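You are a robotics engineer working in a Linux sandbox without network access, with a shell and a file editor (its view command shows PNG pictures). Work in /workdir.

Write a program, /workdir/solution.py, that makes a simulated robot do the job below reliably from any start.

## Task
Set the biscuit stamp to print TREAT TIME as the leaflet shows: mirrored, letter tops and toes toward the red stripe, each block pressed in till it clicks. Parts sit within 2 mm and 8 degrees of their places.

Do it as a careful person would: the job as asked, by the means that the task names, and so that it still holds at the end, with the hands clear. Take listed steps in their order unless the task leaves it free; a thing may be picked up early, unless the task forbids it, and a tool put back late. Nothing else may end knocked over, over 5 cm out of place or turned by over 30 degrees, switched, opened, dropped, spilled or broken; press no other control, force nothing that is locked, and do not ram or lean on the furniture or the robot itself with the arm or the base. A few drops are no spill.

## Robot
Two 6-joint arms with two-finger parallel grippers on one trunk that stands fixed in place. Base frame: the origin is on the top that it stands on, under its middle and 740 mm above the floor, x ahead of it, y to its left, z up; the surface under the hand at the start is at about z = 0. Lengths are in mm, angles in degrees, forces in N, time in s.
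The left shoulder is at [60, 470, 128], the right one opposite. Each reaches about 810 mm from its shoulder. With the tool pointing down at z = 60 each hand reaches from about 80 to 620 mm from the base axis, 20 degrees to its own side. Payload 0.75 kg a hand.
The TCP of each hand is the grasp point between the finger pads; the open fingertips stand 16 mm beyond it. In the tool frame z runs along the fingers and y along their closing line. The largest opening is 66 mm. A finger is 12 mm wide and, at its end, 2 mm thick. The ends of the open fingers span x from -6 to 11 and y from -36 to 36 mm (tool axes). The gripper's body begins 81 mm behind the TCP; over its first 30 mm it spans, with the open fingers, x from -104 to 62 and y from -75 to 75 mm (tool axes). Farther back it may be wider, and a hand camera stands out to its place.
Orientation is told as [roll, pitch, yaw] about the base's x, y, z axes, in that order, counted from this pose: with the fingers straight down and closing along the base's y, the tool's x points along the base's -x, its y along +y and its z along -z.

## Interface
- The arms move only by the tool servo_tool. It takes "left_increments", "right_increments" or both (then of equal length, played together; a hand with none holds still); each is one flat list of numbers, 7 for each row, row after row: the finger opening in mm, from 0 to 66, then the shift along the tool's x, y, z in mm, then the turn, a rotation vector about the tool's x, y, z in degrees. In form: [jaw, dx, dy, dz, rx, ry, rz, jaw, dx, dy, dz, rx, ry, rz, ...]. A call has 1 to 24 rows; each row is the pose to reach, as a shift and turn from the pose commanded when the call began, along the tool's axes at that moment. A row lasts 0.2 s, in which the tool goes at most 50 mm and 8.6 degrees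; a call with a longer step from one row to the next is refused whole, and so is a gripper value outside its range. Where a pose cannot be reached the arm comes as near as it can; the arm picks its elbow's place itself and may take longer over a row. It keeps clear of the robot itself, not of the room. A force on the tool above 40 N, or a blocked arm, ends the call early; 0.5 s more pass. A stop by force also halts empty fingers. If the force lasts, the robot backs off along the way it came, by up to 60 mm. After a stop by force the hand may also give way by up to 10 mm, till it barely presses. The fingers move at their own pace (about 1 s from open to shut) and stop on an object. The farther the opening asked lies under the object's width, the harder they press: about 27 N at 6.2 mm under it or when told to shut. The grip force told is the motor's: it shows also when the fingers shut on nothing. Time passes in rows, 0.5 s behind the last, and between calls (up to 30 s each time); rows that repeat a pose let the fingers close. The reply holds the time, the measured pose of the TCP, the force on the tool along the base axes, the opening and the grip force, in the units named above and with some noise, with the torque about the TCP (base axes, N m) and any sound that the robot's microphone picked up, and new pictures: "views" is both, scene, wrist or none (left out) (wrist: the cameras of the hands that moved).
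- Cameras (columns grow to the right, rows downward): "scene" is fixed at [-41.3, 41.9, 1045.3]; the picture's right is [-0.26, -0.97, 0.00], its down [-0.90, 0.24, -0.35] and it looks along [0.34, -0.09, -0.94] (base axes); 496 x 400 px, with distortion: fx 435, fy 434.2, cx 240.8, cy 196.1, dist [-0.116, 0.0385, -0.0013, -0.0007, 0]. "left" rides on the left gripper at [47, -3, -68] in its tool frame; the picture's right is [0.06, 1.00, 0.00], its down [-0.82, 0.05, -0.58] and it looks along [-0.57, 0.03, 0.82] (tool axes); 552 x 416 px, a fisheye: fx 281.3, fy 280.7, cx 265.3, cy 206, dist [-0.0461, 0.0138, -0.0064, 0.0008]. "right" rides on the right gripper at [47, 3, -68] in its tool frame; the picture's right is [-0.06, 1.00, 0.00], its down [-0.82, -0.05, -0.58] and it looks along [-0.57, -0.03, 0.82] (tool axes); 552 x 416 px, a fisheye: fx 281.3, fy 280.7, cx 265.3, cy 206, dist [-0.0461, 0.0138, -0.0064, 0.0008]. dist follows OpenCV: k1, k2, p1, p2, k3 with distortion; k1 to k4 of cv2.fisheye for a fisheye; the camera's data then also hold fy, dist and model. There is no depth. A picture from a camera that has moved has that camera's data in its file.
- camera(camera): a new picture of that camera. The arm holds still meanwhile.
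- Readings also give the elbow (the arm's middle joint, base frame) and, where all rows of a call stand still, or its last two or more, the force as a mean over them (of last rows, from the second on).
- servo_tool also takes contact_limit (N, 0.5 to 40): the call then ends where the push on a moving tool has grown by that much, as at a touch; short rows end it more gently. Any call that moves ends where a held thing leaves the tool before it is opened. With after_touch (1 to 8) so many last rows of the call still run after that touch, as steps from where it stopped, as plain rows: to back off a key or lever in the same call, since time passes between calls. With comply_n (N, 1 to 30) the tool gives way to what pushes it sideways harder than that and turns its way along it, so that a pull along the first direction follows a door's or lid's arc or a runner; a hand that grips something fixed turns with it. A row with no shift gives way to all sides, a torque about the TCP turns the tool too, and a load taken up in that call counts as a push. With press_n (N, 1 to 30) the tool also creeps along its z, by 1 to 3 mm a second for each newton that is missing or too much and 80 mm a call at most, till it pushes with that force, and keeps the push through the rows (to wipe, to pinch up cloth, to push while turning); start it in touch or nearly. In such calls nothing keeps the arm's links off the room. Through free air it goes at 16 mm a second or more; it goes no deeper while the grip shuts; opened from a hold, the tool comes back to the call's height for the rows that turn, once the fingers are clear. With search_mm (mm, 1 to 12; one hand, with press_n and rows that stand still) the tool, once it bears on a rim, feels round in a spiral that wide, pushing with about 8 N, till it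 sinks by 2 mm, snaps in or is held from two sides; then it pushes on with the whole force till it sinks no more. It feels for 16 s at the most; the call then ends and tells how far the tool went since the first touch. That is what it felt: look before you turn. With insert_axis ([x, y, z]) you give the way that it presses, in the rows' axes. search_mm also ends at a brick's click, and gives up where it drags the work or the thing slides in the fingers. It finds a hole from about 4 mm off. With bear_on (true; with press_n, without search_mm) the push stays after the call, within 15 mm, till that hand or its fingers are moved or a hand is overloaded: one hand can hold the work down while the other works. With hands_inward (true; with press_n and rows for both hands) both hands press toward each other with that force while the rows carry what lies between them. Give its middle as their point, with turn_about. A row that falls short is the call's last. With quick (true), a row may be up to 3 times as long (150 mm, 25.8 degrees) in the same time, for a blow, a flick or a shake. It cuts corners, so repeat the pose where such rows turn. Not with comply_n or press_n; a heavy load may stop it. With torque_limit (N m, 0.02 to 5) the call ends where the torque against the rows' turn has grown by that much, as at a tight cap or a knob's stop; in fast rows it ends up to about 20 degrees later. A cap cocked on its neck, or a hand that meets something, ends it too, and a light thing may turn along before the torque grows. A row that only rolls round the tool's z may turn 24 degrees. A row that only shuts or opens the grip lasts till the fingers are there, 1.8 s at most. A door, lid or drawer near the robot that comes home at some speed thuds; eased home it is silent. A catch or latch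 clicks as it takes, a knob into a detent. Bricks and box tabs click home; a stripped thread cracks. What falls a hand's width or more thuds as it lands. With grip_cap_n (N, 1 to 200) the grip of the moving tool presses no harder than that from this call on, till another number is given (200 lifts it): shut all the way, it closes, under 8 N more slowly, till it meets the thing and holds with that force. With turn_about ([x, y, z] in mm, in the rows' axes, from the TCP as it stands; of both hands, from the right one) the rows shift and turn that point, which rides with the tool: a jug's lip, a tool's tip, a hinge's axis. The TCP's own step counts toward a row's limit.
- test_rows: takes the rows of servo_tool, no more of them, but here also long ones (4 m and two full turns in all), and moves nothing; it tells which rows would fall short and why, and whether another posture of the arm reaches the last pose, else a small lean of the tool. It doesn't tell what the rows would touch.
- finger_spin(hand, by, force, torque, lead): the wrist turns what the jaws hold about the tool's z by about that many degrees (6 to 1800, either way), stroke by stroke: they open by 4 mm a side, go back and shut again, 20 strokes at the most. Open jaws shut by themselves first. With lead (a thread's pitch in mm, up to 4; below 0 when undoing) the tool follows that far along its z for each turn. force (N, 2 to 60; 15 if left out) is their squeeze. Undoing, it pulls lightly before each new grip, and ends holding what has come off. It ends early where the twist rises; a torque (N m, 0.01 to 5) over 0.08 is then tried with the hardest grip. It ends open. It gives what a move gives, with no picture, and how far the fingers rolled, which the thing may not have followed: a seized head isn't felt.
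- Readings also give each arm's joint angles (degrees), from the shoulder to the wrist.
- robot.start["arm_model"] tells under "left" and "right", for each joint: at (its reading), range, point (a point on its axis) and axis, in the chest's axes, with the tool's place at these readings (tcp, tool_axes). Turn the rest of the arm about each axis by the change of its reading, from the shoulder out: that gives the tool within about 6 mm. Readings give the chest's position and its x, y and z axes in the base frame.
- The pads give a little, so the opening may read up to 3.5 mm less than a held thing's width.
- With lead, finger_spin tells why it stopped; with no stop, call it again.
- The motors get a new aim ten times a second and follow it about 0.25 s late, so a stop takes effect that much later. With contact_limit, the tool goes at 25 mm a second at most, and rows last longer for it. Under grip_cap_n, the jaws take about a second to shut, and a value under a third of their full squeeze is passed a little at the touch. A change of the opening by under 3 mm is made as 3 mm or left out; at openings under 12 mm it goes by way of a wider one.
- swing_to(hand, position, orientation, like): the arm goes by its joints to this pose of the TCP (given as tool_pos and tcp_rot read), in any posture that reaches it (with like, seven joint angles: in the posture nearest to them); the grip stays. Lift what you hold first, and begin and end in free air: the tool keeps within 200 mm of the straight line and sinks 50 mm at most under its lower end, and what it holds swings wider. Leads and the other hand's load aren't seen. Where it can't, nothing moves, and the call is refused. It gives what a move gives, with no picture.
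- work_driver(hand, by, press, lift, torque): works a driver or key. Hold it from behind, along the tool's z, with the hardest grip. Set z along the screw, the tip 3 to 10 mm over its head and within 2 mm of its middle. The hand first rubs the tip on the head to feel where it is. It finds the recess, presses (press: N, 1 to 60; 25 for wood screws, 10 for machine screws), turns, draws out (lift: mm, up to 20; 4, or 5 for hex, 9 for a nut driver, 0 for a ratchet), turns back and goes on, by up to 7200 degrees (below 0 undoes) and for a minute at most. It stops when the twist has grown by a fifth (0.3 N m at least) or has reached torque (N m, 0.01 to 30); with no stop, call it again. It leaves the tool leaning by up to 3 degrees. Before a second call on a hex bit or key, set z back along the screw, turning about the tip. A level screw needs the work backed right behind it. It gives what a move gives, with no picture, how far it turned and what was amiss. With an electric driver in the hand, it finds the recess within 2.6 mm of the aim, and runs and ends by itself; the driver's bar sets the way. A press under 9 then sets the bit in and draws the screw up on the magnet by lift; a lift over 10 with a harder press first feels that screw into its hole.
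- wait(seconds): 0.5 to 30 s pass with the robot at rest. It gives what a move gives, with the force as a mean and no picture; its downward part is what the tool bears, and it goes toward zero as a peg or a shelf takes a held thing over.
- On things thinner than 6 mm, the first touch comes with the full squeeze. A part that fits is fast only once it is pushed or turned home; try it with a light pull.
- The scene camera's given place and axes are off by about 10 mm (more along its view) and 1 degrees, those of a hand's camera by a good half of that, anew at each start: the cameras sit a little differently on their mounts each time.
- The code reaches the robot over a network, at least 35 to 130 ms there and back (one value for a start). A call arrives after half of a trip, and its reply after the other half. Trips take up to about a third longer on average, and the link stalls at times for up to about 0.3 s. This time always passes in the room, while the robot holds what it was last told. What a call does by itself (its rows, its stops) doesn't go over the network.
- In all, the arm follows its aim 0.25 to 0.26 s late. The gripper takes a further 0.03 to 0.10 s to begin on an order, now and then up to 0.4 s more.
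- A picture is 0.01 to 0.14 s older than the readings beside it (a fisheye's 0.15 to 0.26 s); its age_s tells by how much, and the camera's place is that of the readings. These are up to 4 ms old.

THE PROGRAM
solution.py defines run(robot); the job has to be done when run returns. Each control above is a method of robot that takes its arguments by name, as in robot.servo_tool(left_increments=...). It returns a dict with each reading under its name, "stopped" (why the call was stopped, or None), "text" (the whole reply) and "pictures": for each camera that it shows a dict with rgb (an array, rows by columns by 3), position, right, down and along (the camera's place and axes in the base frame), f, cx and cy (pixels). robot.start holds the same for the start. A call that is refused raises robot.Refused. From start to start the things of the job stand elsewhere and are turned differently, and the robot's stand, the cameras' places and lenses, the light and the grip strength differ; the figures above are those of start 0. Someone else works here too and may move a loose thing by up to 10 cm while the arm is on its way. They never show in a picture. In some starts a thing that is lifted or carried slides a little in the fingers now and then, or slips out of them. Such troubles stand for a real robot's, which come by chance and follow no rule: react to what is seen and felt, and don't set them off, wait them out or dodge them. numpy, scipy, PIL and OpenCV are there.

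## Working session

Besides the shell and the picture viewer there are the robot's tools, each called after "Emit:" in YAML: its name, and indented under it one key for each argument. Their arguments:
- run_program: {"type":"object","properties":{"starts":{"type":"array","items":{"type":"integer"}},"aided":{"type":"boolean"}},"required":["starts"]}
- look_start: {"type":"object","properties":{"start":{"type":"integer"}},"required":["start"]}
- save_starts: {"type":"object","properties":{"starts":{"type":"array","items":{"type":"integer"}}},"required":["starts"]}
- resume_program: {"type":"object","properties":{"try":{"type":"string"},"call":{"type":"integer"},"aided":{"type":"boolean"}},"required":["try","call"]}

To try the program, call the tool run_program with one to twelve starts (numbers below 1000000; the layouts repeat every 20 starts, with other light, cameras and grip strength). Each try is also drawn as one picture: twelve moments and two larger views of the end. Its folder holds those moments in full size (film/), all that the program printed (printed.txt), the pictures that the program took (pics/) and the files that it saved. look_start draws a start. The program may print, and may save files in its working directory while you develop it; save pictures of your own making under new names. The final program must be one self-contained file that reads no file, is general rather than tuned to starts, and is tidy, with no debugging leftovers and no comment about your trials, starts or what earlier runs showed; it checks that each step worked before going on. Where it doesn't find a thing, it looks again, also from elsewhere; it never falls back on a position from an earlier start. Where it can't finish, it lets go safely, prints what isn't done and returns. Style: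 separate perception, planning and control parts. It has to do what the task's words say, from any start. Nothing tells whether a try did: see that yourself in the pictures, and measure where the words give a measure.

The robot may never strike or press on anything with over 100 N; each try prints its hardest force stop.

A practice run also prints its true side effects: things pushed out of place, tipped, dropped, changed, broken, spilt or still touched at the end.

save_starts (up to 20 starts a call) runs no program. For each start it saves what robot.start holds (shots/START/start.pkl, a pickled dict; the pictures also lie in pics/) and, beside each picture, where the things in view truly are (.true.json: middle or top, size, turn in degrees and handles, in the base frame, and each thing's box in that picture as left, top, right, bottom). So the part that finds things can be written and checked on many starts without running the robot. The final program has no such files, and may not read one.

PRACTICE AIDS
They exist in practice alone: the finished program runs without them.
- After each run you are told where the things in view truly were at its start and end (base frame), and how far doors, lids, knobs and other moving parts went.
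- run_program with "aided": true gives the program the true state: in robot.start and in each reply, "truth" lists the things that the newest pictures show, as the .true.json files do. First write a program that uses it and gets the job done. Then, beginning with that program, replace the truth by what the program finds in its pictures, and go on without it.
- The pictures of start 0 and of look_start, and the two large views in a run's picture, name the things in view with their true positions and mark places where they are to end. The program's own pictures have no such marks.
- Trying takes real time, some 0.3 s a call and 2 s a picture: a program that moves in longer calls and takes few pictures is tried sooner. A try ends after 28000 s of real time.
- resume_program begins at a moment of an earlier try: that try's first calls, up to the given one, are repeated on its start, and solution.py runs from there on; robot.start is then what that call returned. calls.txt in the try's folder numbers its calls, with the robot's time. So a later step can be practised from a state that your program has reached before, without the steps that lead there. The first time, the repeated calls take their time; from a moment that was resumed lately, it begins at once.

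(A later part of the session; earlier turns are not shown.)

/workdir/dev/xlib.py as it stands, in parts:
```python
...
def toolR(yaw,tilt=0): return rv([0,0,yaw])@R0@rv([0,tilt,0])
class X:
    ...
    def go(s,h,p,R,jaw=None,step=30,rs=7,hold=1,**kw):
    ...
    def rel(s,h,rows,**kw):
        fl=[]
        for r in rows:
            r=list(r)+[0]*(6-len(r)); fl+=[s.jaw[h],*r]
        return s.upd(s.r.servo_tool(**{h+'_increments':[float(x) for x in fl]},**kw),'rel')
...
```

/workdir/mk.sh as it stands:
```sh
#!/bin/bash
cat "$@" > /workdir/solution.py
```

Emit:
run_program:
  starts: [0]
  aided: true

```text
start 0: the program ran to its end; ended at 38 s after 34 calls; force stops 0; side effects: none; picture: runs/003_start0/film.png
truly, at the start (base frame, mm): type block middle [446.0, -52.0, 21.0], turned -149.0 degrees; type block middle [403.0, 10.0, 21.0], turned 113.0 degrees; type block middle [394.0, -268.0, 21.0], turned 1.0 degrees; type block middle [367.0, 103.0, 21.0], turned 33.0 degrees; type block middle [180.0, 254.0, 21.0], turned 111.0 degrees; type block middle [200.0, -301.0, 21.0], turned -86.0 degrees; type block middle [201.0, -91.0, 21.0], turned -170.0 degrees; type block middle [150.0, -158.0, 12.0], turned -176.0 degrees; type block middle [330.0, -329.0, 21.0], turned -27.0 degrees; type block middle [418.0, 92.0, 21.0], turned 159.0 degrees; type block middle [434.0, -153.0, 21.0], turned 45.0 degrees; type block middle [344.0, -29.0, 21.0], turned 177.0 degrees; stamp bar middle [283.0, -20.0, 28.0], turned -90.0 degrees; stamp parts board middle [335.0, -20.0, 10.0], turned -90.0 degrees; stamp leaflet middle [625.0, -243.0, 133.0], turned -88.0 degrees; carton leaflet middle [681.0, 310.0, 133.0], turned 90.0 degrees
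truly, at the end (base frame, mm): type block middle [446.0, -52.0, 21.0], turned -149.0 degrees; type block middle [403.0, 10.0, 21.0], turned 113.0 degrees; type block middle [394.0, -268.0, 21.0], turned 1.0 degrees; type block middle [367.0, 103.0, 21.0], turned 33.0 degrees; type block middle [180.0, 254.0, 21.0], turned 111.0 degrees; type block middle [200.0, -301.0, 21.0], turned -86.0 degrees; type block middle [201.0, -91.0, 21.0], turned -170.0 degrees; type block middle [150.0, -158.0, 12.0], turned -176.0 degrees; type block middle [330.0, -329.0, 21.0], turned -27.0 degrees; type block middle [418.0, 92.0, 21.0], turned 159.0 degrees; type block middle [434.0, -153.0, 21.0], turned 45.0 degrees; type block middle [344.0, -29.0, 21.0], turned 177.0 degrees; stamp leaflet middle [625.0, -243.0, 133.0], turned -88.0 degrees; stamp bar middle [283.0, -20.0, 28.0], turned -90.0 degrees; stamp parts board middle [335.0, -20.0, 10.0], turned -90.0 degrees
31.4, 0.0, 70.5, -0.1, 77.5, 63.8] None
b t 7.6 [281.2, -20.6, 86.0] [-0.2, 0.3, -0.2] F [-4.3, -7.0, -1.5] op 66.0 0.1 q [63.7, 32.0, 0.0, 70.6, 0.2, 77.8, 63.8] None
a t 11.1 [284.8, -19.3, 88.3] [0.0, 0.2, 89.8] F [-1.7, -0.4, -0.1] op 66.0 0.1 q [63.5, 32.3, 0.0, 69.6, -0.1, 78.3, -26.3] None
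b t 12.1 [284.0, -20.0, 88.5] [0.2, 0.4, 90.1] F [-0.5, -0.4, -0.9] op 66.0 0.1 q [63.5, 32.3, 0.0, 69.5, 0.0, 78.6, -26.6] None
a t 13.3 [284.3, -19.3, 70.7] [-0.5, -0.9, 90.0] F [0.1, 1.9, 2.4] op 66.0 0.0 q [63.5, 32.3, 0.0, 73.1, 0.0, 73.7, -26.5] None
b t 14.3 [281.9, -19.8, 60.4] [0.0, 0.1, 89.9] F [0.0, -0.2, 1.4] op 66.0 0.0 q [63.8, 33.4, 0.0, 73.2, 0.0, 73.6, -26.2] None
a t 15.8 [281.1, -99.6, 51.8] [0.7, 1.2, 90.0] F [5.3, 6.7, -0.8] op 66.0 0.0 q [59.2, 21.9, 0.0, 94.3, -0.1, 65.2, -30.8] None
b t 16.9 [282.4, -100.0, 61.5] [0.2, 0.0, 90.3] F [4.2, 7.4, -0.2] op 66.0 0.1 q [58.9, 20.4, 0.0, 94.7, 0.2, 65.1, -31.4] None
a t 18.2 [282.2, -104.0, 95.1] [0.1, 0.1, 90.0] F [0.2, 1.1, -4.8] op 66.0 0.0 q [58.7, 17.4, 0.0, 92.4, 0.0, 70.3, -31.3] None
b t 19.2 [284.6, -100.1, 104.0] [-0.1, -0.2, 89.9] F [-0.2, -1.9, -3.7] op 66.0 0.0 q [58.7, 17.4, 0.0, 90.6, 0.0, 71.8, -31.2] None
a t 22.8 [329.6, -324.2, 101.7] [0.9, 0.1, 0.2] F [5.6, 2.9, -0.3] op 66.0 0.1 q [27.9, -4.6, 0.0, 120.4, 0.9, 64.0, 27.3] None
b t 23.8 [329.2, -328.0, 100.7] [0.6, 0.2, -0.3] F [4.7, 3.3, -0.8] op 66.0 0.0 q [27.4, -4.7, 0.0, 120.7, 0.7, 64.0, 27.3] None
a t 25.1 [333.2, -330.4, 49.2] [0.2, -0.9, -0.1] F [1.8, 0.4, 2.6] op 66.0 0.1 q [27.2, 0.6, 0.0, 125.9, -0.3, 52.6, 27.5] None
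b t 26.1 [331.1, -330.2, 44.0] [-0.3, -0.1, -0.1] F [-0.2, -0.3, 1.7] op 66.0 0.1 q [27.5, 1.5, 0.0, 126.1, -0.3, 52.5, 27.8] None
a t 29.3 [328.5, -329.6, 42.5] [0.0, 0.4, 62.7] F [2.7, 1.0, -2.1] op 66.0 0.2 q [27.8, 1.5, 0.0, 126.4, -0.3, 52.5, -34.8] None
b t 30.3 [326.8, -329.4, 42.6] [0.5, 0.5, 63.3] F [-0.1, 0.3, -2.9] op 66.0 0.0 q [27.8, 1.4, 0.0, 126.4, 0.0, 52.9, -35.6] None
a t 33.9 [329.8, -329.0, 44.4] [0.1, 0.1, -26.3] F [0.3, -0.9, -4.0] op 66.0 0.0 q [27.5, 1.3, 0.0, 126.2, 0.2, 52.6, 53.6] None
b t 34.9 [329.2, -329.4, 44.6] [-0.1, 0.2, -27.4] F [-0.6, -0.2, -3.3] op 66.0 0.2 q [27.5, 1.3, 0.0, 126.1, 0.2, 52.9, 54.7] None
a t 36.3 [330.0, -329.7, 99.5] [-0.3, 0.1, -27.2] F [1.2, 1.8, -3.7] op 66.0 0.1 q [27.5, -4.4, 0.0, 120.6, 0.0, 64.1, 54.6] None
b t 37.4 [330.2, -329.5, 100.7] [-0.1, 0.0, -26.9] F [2.7, 1.8, -2.1] op 66.0 0.1 q [27.5, -4.6, 0.0, 120.6, 0.0, 64.1, 54.4] None
taken
```

```bash
cd /workdir; ls -R runs/003_start0 | head -70; head -c 300 runs/003_start0/printed.txt; echo; grep -v truth runs/003_start0/printed.txt | tail -n +3 | head -8; cat runs/003_start0/calls.txt | head -8 | cut -c1-200
cat > mont.py <<'E'
import sys,cv2,glob,numpy as np
out=sys.argv[1]; cols=int(sys.argv[2]); sc=float(sys.argv[3]); fs=sys.argv[4:]
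ims=[]
for f in fs:
    i=cv2.resize(cv2.imread(f),(int(552*sc),int(416*sc)),interpolation=cv2.INTER_CUBIC if sc>1 else cv2.INTER_AREA)
    cv2.putText(i,f.split('/')[-1][:-4],(3,14),0,.5,(0,255,255),1); ims.append(i)
while len(ims)%cols: ims.append(ims[0]*0)
cv2.imwrite(out,np.vstack([np.hstack(ims[i:i+cols]) for i in range(0,len(ims),cols)]))
E
python3 mont.py v/a.png 3 1 $(ls runs/003_start0/pics/*right.png)
```

```text
runs/003_start0:
calls.txt
film
film.png
log.pkl
pics
printed.txt
solution.py

runs/003_start0/film:
00_0s.png
01_5s.png
02_5s.png
03_11s.png
04_17s.png
05_17s.png
06_23s.png
07_23s.png
08_29s.png
09_35s.png
10_35s.png
11_38s.png

runs/003_start0/pics:
000_left.json
000_left.png
000_right.json
000_right.png
000_scene.json
000_scene.png
005_right.json
005_right.png
008_right.json
008_right.png
012_right.json
012_right.png
015_right.json
015_right.png
019_right.json
019_right.png
022_right.json
022_right.png
026_right.json
026_right.png
029_right.json
029_right.png
033_right.json
033_right.png
037_right.json
037_right.png
040_right.json
040_right.png
/workdir/runs/003_start0 ['.link', 'solution.py', 'printed.txt', 'pics']
[{'name': 'type block', 'centre': [446.0, -52.0, 21.0], 'size': [17.0, 24.0, 25.0], 'yaw': -149.0, 'tilt': 90, 'foot_top_z': [12.0, 29.0]}, {'name': 'type block', 'centre': [403.0, 10.0, 21.0], 'size': [17.0, 24.0, 25.0], 'yaw'
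 t 2.2 [252.8, 327.0, 231.5] [-0.1, 0.0, -0.1] F [4.0, -3.8, 1.7] op 66.0 0.1 q [36.5, -22.6, 0.0, 112.0, 0.1, 90.6, 36.3] None
a t 4.0 [282.5, -22.1, 162.0] [-0.4, 0.2, 0.1] F [-5.2, -8.9, -2.5] op 66.0 0.1 q [63.6, 30.0, 0.0, 59.2, 0.0, 91.2, 63.5] None
b t 5.0 [284.4, -19.0, 162.1] [0.3, -0.4, 0.1] F [-1.4, -2.7, 0.3] op 66.0 0.0 q [63.6, 30.2, 0.0, 59.0, -0.1, 90.4, 63.5] None
a t 6.6 [282.3, -18.6, 91.6] [0.5, -0.4, 0.0] F [0.2, 0.5, 2.9] op 66.0 0.1 q [63.8, 31.4, 0.0, 70.5, -0.1, 77.5, 63.8] None
b t 7.6 [281.2, -20.6, 86.0] [-0.2, 0.3, -0.2] F [-4.3, -7.0, -1.5] op 66.0 0.1 q [63.7, 32.0, 0.0, 70.6, 0.2, 77.8, 63.8] None
a t 11.1 [284.8, -19.3, 88.3] [0.0, 0.2, 89.8] F [-1.7, -0.4, -0.1] op 66.0 0.1 q [63.5, 32.3, 0.0, 69.6, -0.1, 78.3, -26.3] None
b t 12.1 [284.0, -20.0, 88.5] [0.2, 0.4, 90.1] F [-0.5, -0.4, -0.9] op 66.0 0.1 q [63.5, 32.3, 0.0, 69.5, 0.0, 78.6, -26.6] None
a t 13.3 [284.3, -19.3, 70.7] [-0.5, -0.9, 90.0] F [0.1, 1.9, 2.4] op 66.0 0.0 q [63.5, 32.3, 0.0, 73.1, 0.0, 73.7, -26.5] None
1 2.2 s servo_tool
2 4.0 s servo_tool
3 5.0 s servo_tool
4 5.1 s camera
5 6.6 s servo_tool
6 7.6 s servo_tool
7 7.7 s camera
8 11.1 s servo_tool
```

View /workdir/v/a.png

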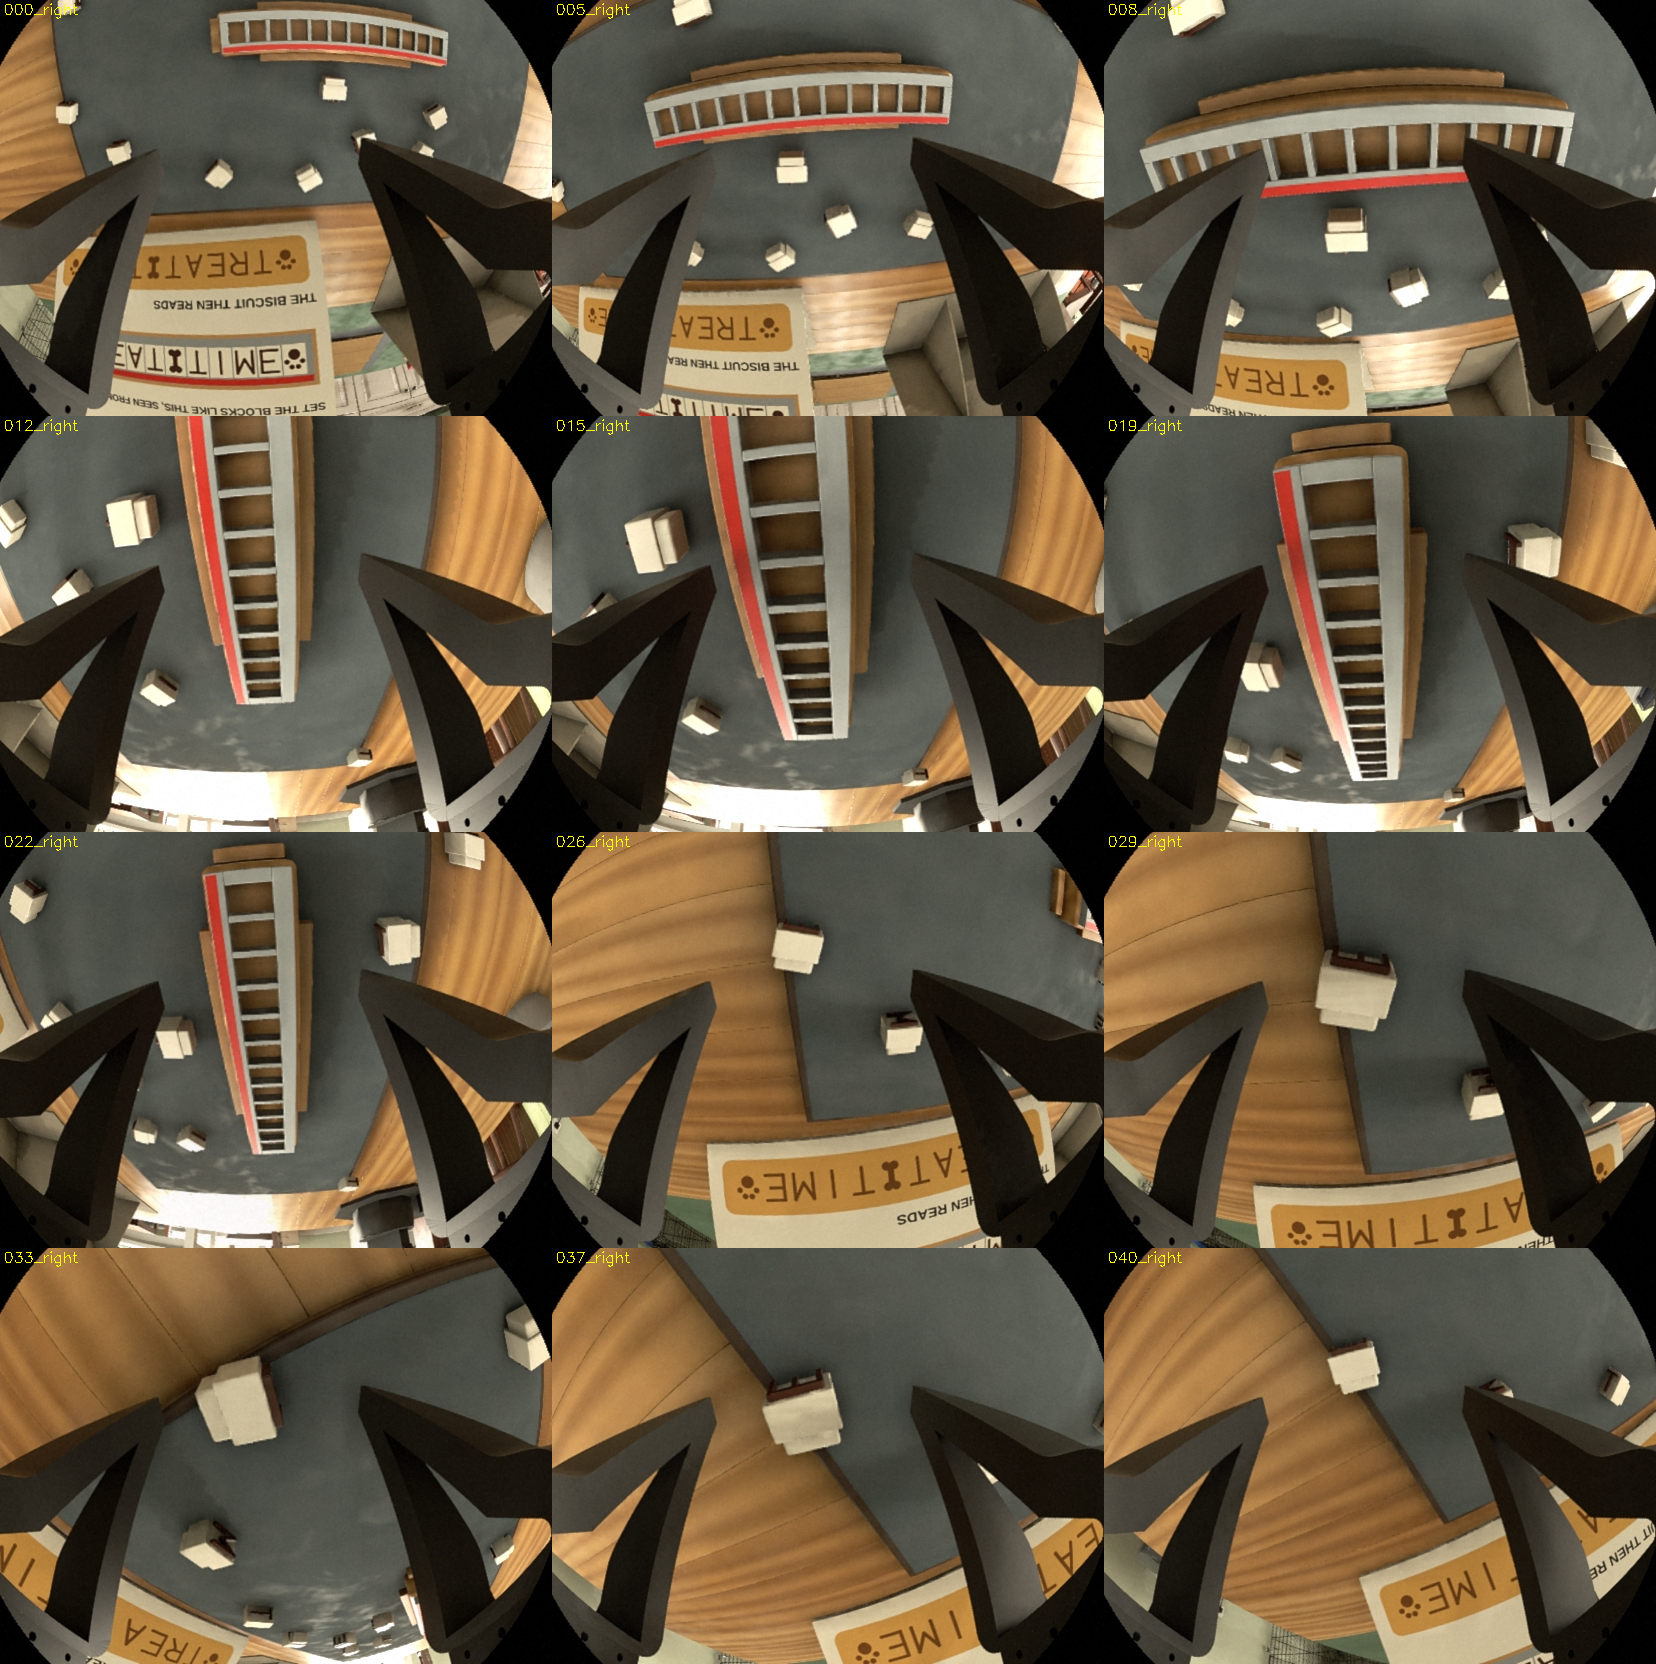

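```bash
cd /workdir; python3 - <<'E'
import cv2,numpy as np
P='runs/003_start0/pics/'
def cr(n,x,y,w,h,s): return cv2.resize(cv2.imread(P+n+'_right.png')[y:y+h,x:x+w],None,fx=s,fy=s,interpolation=cv2.INTER_CUBIC)
a=cr('019',150,0,200,200,4)
b=np.vstack([np.hstack([cr('029',202,108,100,100,4),cr('033',188,103,100,100,4)]),np.hstack([cr('037',200,115,100,100,4),cr('015',55,75,100,100,4)])])
cv2.imwrite('v/a.png',np.hstack([a,b]))
E
```

```text
(no output)
```

View /workdir/v/a.png

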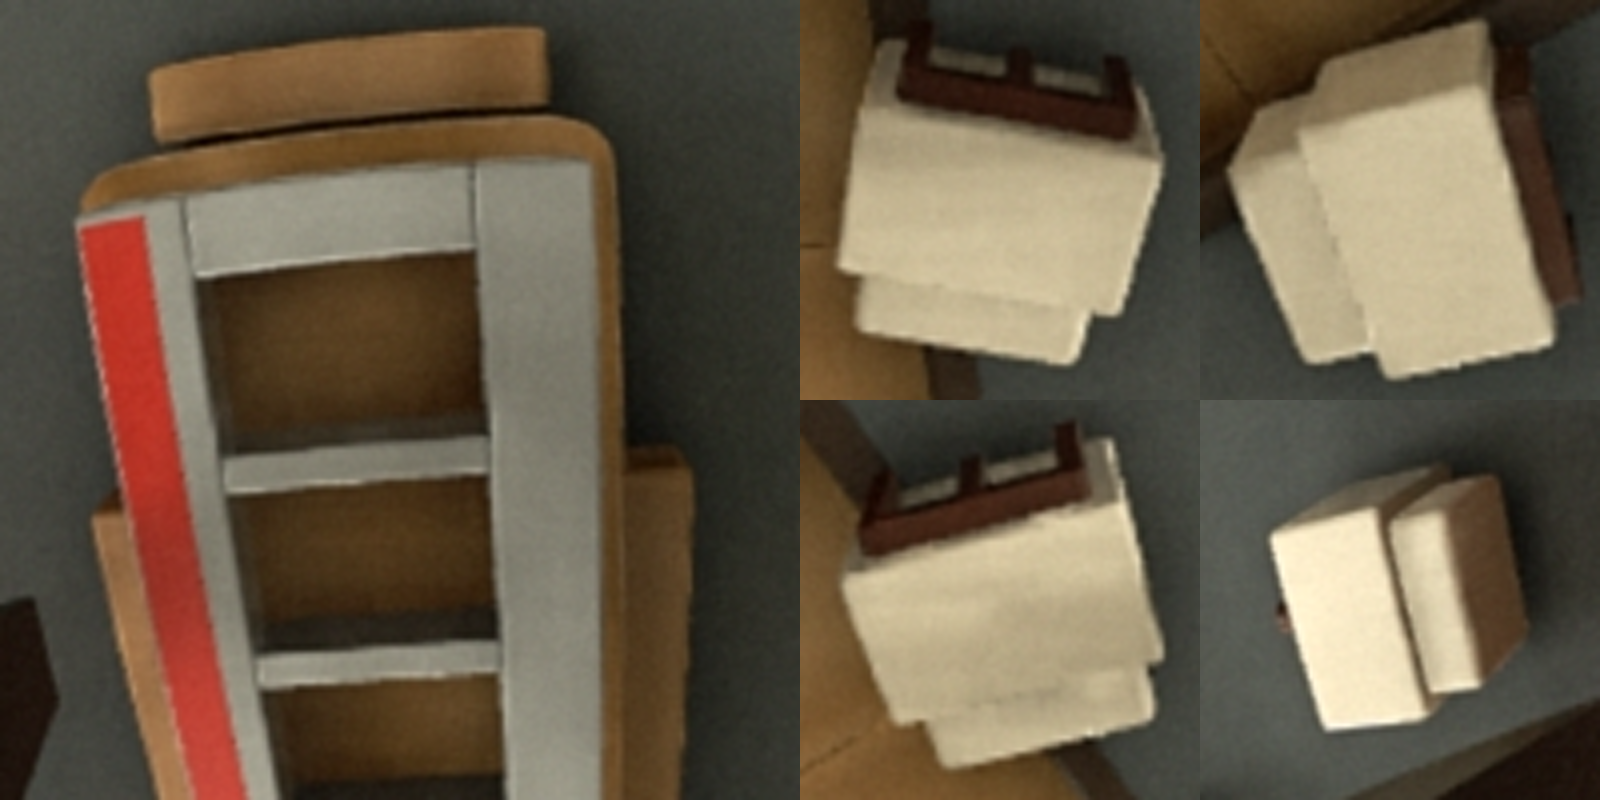

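View /workdir/runs/003_start0/film.png

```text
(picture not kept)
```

```bash
cd /workdir; cat > dev/cam.py <<'E'
import numpy as np, cv2, json, pickle
from scipy.spatial.transform import Rotation as Rot
from scipy.optimize import least_squares
def T_(R=np.eye(3),p=(0,0,0)):
    T=np.eye(4);T[:3,:3]=R;T[:3,3]=p;return T
def v2T(v): return T_(Rot.from_rotvec(v[3:]).as_matrix(),v[:3])
def T2v(T): return np.r_[T[:3,3],Rot.from_matrix(T[:3,:3]).as_rotvec()]
def ap(T,P): return np.asarray(P,float)@T[:3,:3].T+T[:3,3]
inv=np.linalg.inv
class Cam:
    def __init__(s,d):
        s.d=d; R=np.array([d['right'],d['down'],d['along']],float).T
        u,_,v=np.linalg.svd(R); s.T=T_(u@v,d['position']); s.rgb=d.get('rgb')
    def proj(s,P):
        d=s.d;k=d['dist'];P=np.asarray(P,float)
        if d['model']=='fisheye':
            r=np.hypot(P[...,0],P[...,1])+1e-12;th=np.arctan2(r,P[...,2]);t2=th*th
            g=th*(1+t2*(k[0]+t2*(k[1]+t2*(k[2]+t2*k[3]))))/r
            x,y=P[...,0]*g,P[...,1]*g
        else:
            a,b=P[...,0]/P[...,2],P[...,1]/P[...,2];r2=a*a+b*b;g=1+r2*(k[0]+r2*(k[1]+r2*k[4]))
            x=a*g+2*k[2]*a*b+k[3]*(r2+2*a*a);y=b*g+k[2]*(r2+2*b*b)+2*k[3]*a*b
        return np.stack([d['f']*x+d['cx'],d['fy']*y+d['cy']],-1)
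def load(f):
    d=json.load(open(f[:-4]+'.json')); d['rgb']=cv2.imread(f)[...,::-1].copy(); return Cam(d)
def rect(c,Tco,x0,x1,y0,y1,z,res):
    X,Y=np.meshgrid(np.arange(x0,x1,1/res),np.arange(y1,y0,-1/res))
    uv=c.proj(ap(Tco,np.stack([X,Y,X*0+z],-1))).astype(np.float32)
    return cv2.remap(c.rgb,uv[...,0],uv[...,1],cv2.INTER_CUBIC)
E
cat > dev/t1.py <<'E'
import sys; sys.path.insert(0,'dev')
from cam import *
# bar frame: x along bar (base -y), y toward the stripe (base +x), z up, origin at the top
Tb=T_(Rot.from_euler('z',-90,degrees=True).as_matrix(),[283,-20,43])
ims=[]
for n in ['000','005','008','012','015','019','022']:
    c=load(f'runs/003_start0/pics/{n}_right.png')
    ims.append(rect(c,inv(c.T)@Tb,-140,140,-40,40,0,2.5))
ims.append(ims[0]*0)
cv2.imwrite('v/a.png',np.hstack([np.vstack(ims[:4]),np.vstack(ims[4:])])[...,::-1])
E
python3 dev/t1.py
```

```text
(no output)
```

View /workdir/v/a.png

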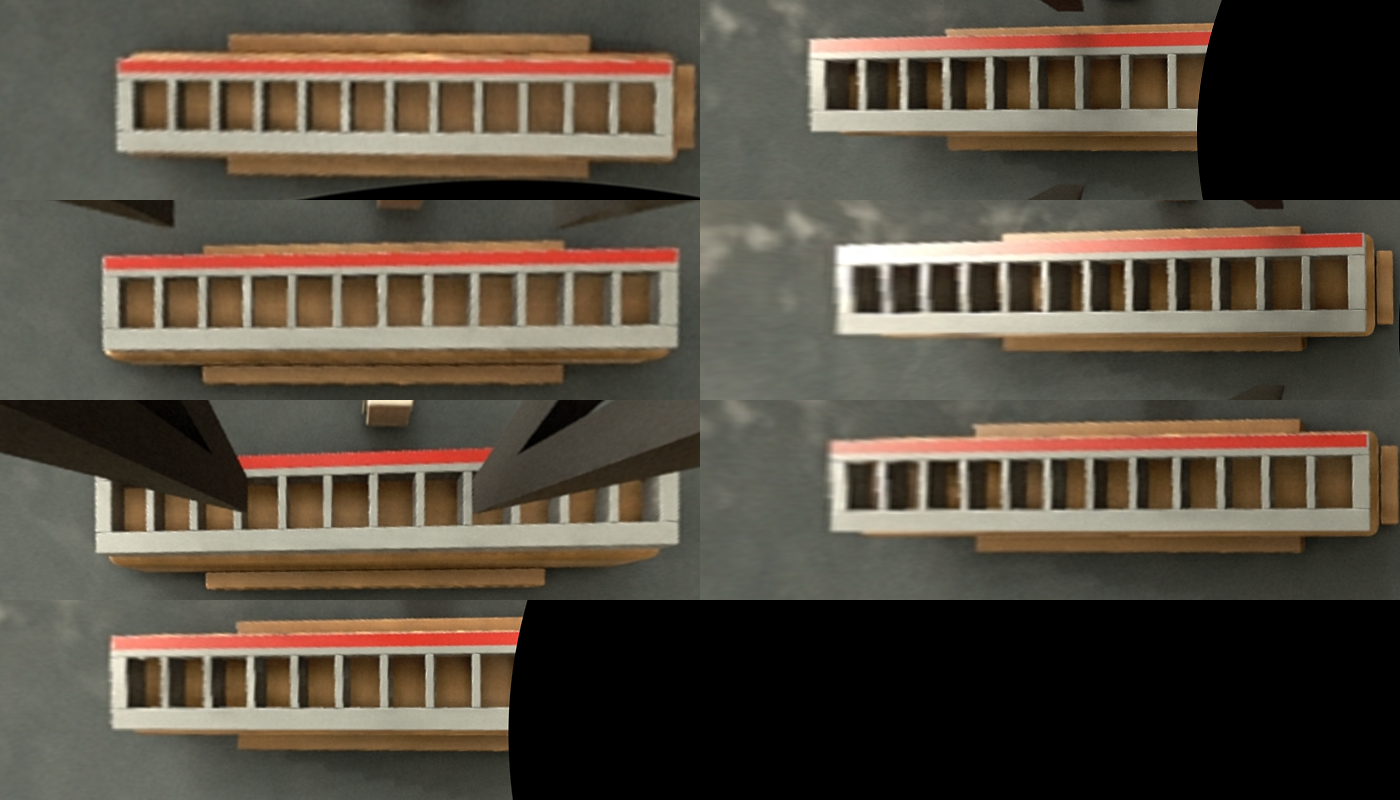

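```bash
cd /workdir; cat > dev/t2.py <<'E'
import sys; sys.path.insert(0,'dev')
from cam import *
from scipy.ndimage import map_coordinates, gaussian_filter
Tb=T_(Rot.from_euler('z',-90,degrees=True).as_matrix(),[283,-20,43])
def model(g):
    w,l,L,W,s0=g[:5]; P=[];N=[]
    for i in range(12):
        x=(i-5.5)*18
        for sg in(-1,1):
            for y in np.linspace(-8,8,7): P.append([x+sg*w/2,y,0]);N.append([-sg,0,0])
            for d in np.linspace(-5,5,5): P.append([x+d,sg*l/2,0]);N.append([0,-sg,0])
    for x in np.linspace(-110,110,60):
        P.append([x,-W/2,0]);N.append([0,-1,0]);P.append([x,s0,0]);N.append([0,1,0])
    for y in np.linspace(-16,10,10):
        for sg in(-1,1): P.append([sg*L/2,y,0]);N.append([sg,0,0])
    return np.array(P,float),np.array(N,float)
def meas(c,T,g,rng):
    P,N=model(g); im=gaussian_filter(c.rgb[...,2].astype(float),.6)
    Tn=np.cross(N,[0,0,1.])
    u=c.proj(ap(T,P)); t=c.proj(ap(T,P+.1*Tn))-u; n0=c.proj(ap(T,P+.1*N))-u
    n=np.c_[-t[:,1],t[:,0]];n/=np.linalg.norm(n,axis=1)[:,None]; n*=np.sign((n*n0).sum(1))[:,None]
    s=np.arange(-rng,rng+.01,.25); q=u[:,None]+s[None,:,None]*n[:,None]
    v=map_coordinates(im,[q[...,1],q[...,0]],order=3,cval=0); gr=-np.gradient(v,axis=1)*4
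    j=gr[:,1:-1].argmax(1)+1; i=np.arange(len(j)); a,b,cc=gr[i,j-1],gr[i,j],gr[i,j+1]
    off=s[j]+.25*np.clip(.5*(a-cc)/(a-2*b+cc-1e-9),-1,1)
    ok=(b>10)&(u[:,0]>8)&(u[:,0]<544)&(u[:,1]>8)&(u[:,1]<408)
    return u+off[:,None]*n,n,ok
names=['000','005','008','012','015','019','022']
cs=[load(f'runs/003_start0/pics/{n}_right.png') for n in names]
# rough corners from the rectified views
cor=[[(117,58),(672,60),(672,156),(117,151)],[(103,256),(677,248),(679,348),(104,351)],[(95,460),(677,441),(678,544),(96,553)],None,None,[(837,245),(1364,233),(1367,332),(837,334)],[(828,441),(1368,432),(1370,533),(831,531)]]
cor[3]=[(111,637),(672,617),(674,718),(112,728)];cor[4]=[(809,40),(1370,18),(1372,120),(812,131)]
g=np.array([14.6,20.6,226,38,13.])
Ts=[]
for k,c in enumerate(cs):
    q=np.array(cor[k],float); q[:,0]=(q[:,0]%700)/2.5-140; q[:,1]=40-(q[:,1]%200)/2.5
    T0=inv(c.T)@Tb; uv=c.proj(ap(T0,np.c_[q,np.zeros(4)]))
    M=np.array([[-113,19,0],[113,19,0],[113,-19,0],[-113,-19,0.]])
    r=least_squares(lambda v:np.r_[(c.proj(ap(T0@v2T(v),M))-uv).ravel(),v[3]*20],np.zeros(6))
    Ts.append(T0@v2T(r.x))
for rng in[6,5,4,3,2,2,2]:
    ms=[meas(c,T,g,rng) for c,T in zip(cs,Ts)]
    def f(v):
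        P,_=model(v[:5])
        return np.concatenate([((c.proj(ap(T@v2T(v[5+6*k:11+6*k]),P))-m[0])*m[1]).sum(1)[m[2]] for k,(c,T,m) in enumerate(zip(cs,Ts,ms))])
    r=least_squares(f,np.r_[g,np.zeros(6*len(cs))],loss='cauchy',f_scale=rng/6,x_scale='jac',max_nfev=15)
    g=r.x[:5];Ts=[T@v2T(r.x[5+6*k:11+6*k]) for k,T in enumerate(Ts)]
    print(g.round(2),np.median(abs(r.fun)))
for n,c,T in zip(names,cs,Ts):
    Tt=Tb@inv(T); print(n,'true-read cam pos',(Tt[:3,3]-c.T[:3,3]).round(1),'rot(base)',Rot.from_matrix(Tt[:3,:3]@c.T[:3,:3].T).as_rotvec(degrees=True).round(2))
pickle.dump(dict(zip(names,Ts)),open('dev/Ts003.pkl','wb'))
ims=[rect(c,T,-140,140,-40,40,0,2.5) for c,T in zip(cs,Ts)];ims.append(ims[0]*0)
cv2.imwrite('v/a.png',np.hstack([np.vstack(ims[:4]),np.vstack(ims[4:])])[...,::-1])
E
python3 dev/t2.py
```

```text
[ 14.7   20.83 226.12  38.05  13.43] 0.15018534101391529
[ 14.71  20.81 226.15  38.    13.43] 0.14652612934436182
[ 14.71  20.81 226.14  38.01  13.43] 0.14600815375492882
[ 14.71  20.81 226.12  38.01  13.43] 0.14621617571483464
[ 14.71  20.82 226.1   38.01  13.43] 0.14465128940308095
[ 14.71  20.82 226.1   38.01  13.43] 0.14433211025795575
[ 14.71  20.82 226.1   38.01  13.43] 0.14432698462703591
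000 true-read cam pos [ 0.5  4.1 -2. ] rot(base) [ 2.5  -0.52  0.27]
005 true-read cam pos [ 2.4  4.1 -1.6] rot(base) [2.59 0.57 0.11]
008 true-read cam pos [ 1.5  4.3 -2.2] rot(base) [ 2.55  0.19 -0.26]
012 true-read cam pos [-7.4  9.  -4.5] rot(base) [ 2.71  0.12 -0.13]
015 true-read cam pos [-6.1  8.8 -4.3] rot(base) [ 2.66  0.65 -0.24]
019 true-read cam pos [-6.7  9.4 -4. ] rot(base) [ 2.51  0.22 -0.54]
022 true-read cam pos [-6.7  8.9 -4.2] rot(base) [ 2.66  0.29 -0.31]
```

View /workdir/v/a.png

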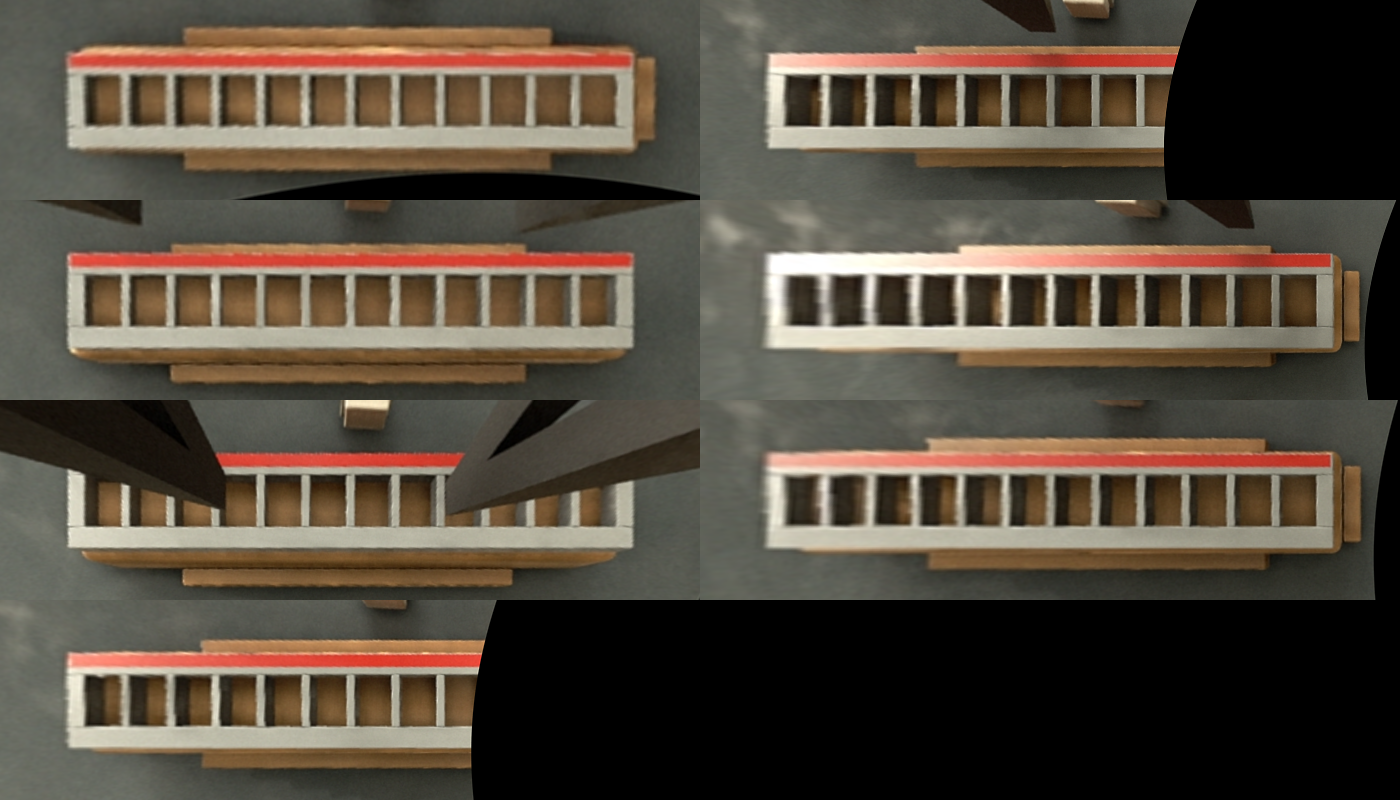

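```bash
cd /workdir; cat > dev/e2.py <<'E'
def run(robot):
    x=X(robot)
    h='right'
    x.go('left',[250,330,230],toolR(0))
    x.go(h,[283,-20,100],toolR(90)); x.go(h,[283,-20,100],toolR(90))
    rec=[]
    def st(d,tag,n=1):
        o=x.rel(h,[d]*n); rec.append((tag,list(d),{k:v for k,v in o.items() if k not in('pictures',)}))
    for ax in range(3):
        for sg,n in((1,8),(-1,16),(1,12)):
            for i in range(n):
                d=[0]*6; d[ax]=sg*1.0; st(d,'ax%d'%ax)
        for i in range(3): st([0]*6,'hold')
        o=robot.wait(seconds=5); rec.append(('wait',[0]*6,o))
    rng=np.random.default_rng(0); c=np.zeros(6)
    for i in range(80):
        t=rng.normal(size=6)*[6,6,6,1,1,1]*(1 if i%4==0 else .3)+(0 if i%4==0 else c)
        st(t-c,'rnd',1+i%3); c=t
    pickle.dump(rec,open('rec.pkl','wb'))
    print(o['text'])
E
./mk.sh dev/xlib.py dev/e2.py
```

```text
(no output)
```

Emit:
run_program:
  starts: [0]

```text
start 0: the program ran to its end; ended at 200 s after 203 calls; force stops 0; side effects: none; picture: runs/004_start0/film.png
truly, at the start (base frame, mm): type block middle [446.0, -52.0, 21.0], turned -149.0 degrees; type block middle [403.0, 10.0, 21.0], turned 113.0 degrees; type block middle [394.0, -268.0, 21.0], turned 1.0 degrees; type block middle [367.0, 103.0, 21.0], turned 33.0 degrees; type block middle [180.0, 254.0, 21.0], turned 111.0 degrees; type block middle [200.0, -301.0, 21.0], turned -86.0 degrees; type block middle [201.0, -91.0, 21.0], turned -170.0 degrees; type block middle [150.0, -158.0, 12.0], turned -176.0 degrees; type block middle [330.0, -329.0, 21.0], turned -27.0 degrees; type block middle [418.0, 92.0, 21.0], turned 159.0 degrees; type block middle [434.0, -153.0, 21.0], turned 45.0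 degrees; type block middle [344.0, -29.0, 21.0], turned 177.0 degrees; stamp bar middle [283.0, -20.0, 28.0], turned -90.0 degrees; stamp parts board middle [335.0, -20.0, 10.0], turned -90.0 degrees; stamp leaflet middle [625.0, -243.0, 133.0], turned -88.0 degrees; carton leaflet middle [681.0, 310.0, 133.0], turned 90.0 degrees
truly, at the end (base frame, mm): type block middle [446.0, -52.0, 21.0], turned -149.0 degrees; type block middle [403.0, 10.0, 21.0], turned 113.0 degrees; type block middle [394.0, -268.0, 21.0], turned 1.0 degrees; type block middle [367.0, 103.0, 21.0], turned 33.0 degrees; type block middle [180.0, 254.0, 21.0], turned 111.0 degrees; type block middle [200.0, -301.0, 21.0], turned -86.0 degrees; type block middle [201.0, -91.0, 21.0], turned -170.0 degrees; type block middle [150.0, -158.0, 12.0], turned -176.0 degrees; type block middle [330.0, -329.0, 21.0], turned -27.0 degrees; type block middle [418.0, 92.0, 21.0], turned 159.0 degrees; type block middle [434.0, -153.0, 21.0], turned 45.0 degrees; type block middle [344.0, -29.0, 21.0], turned 177.0 degrees; stamp bar middle [283.0, -20.0, 28.0], turned -90.0 degrees; stamp parts board middle [335.0, -20.0, 10.0], turned -90.0 degrees; stamp leaflet middle [625.0, -243.0, 133.0], turned -88.0 degrees
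t: 118.9
left_tool_pos: [251.0, 329.1, 232.0]
left_tcp_rot: [-0.5, -0.2, 0.0]
left_force: [0.8, -0.5, 0.2]
left_mean force: [-0.04, -0.13, -0.08]
left_moment: [0.01, 0.02, -0.02]
left_opening: 66.0
left_grasp_force: 0.0
left_joint angles: [36.2, -23.3, 0.0, 112.5, 0.3, 90.4, 36.1]
left_elbow: [8.1, 508.2, 426.9]
right_tool_pos: [278.6, -22.6, 92.6]
right_tcp_rot: [0.2, 0.4, 90.4]
right_force: [1.2, 2.3, 0.6]
right_mean force: [1.66, 3.31, 1.24]
right_moment: [-0.1, 0.06, 0.01]
right_opening: 66.0
right_grasp_force: 0.0
right_joint angles: [64.0, 31.0, 0.0, 70.9, 0.0, 78.6, -26.5]
right_elbow: [150.0, -284.9, 354.0]
chest position: [0.0, -0.0, 128.0]
chest axes: [[1.0, 0.0, 0.0], [0.0, 1.0, 0.0], [0.0, 0.0, 1.0]]
```

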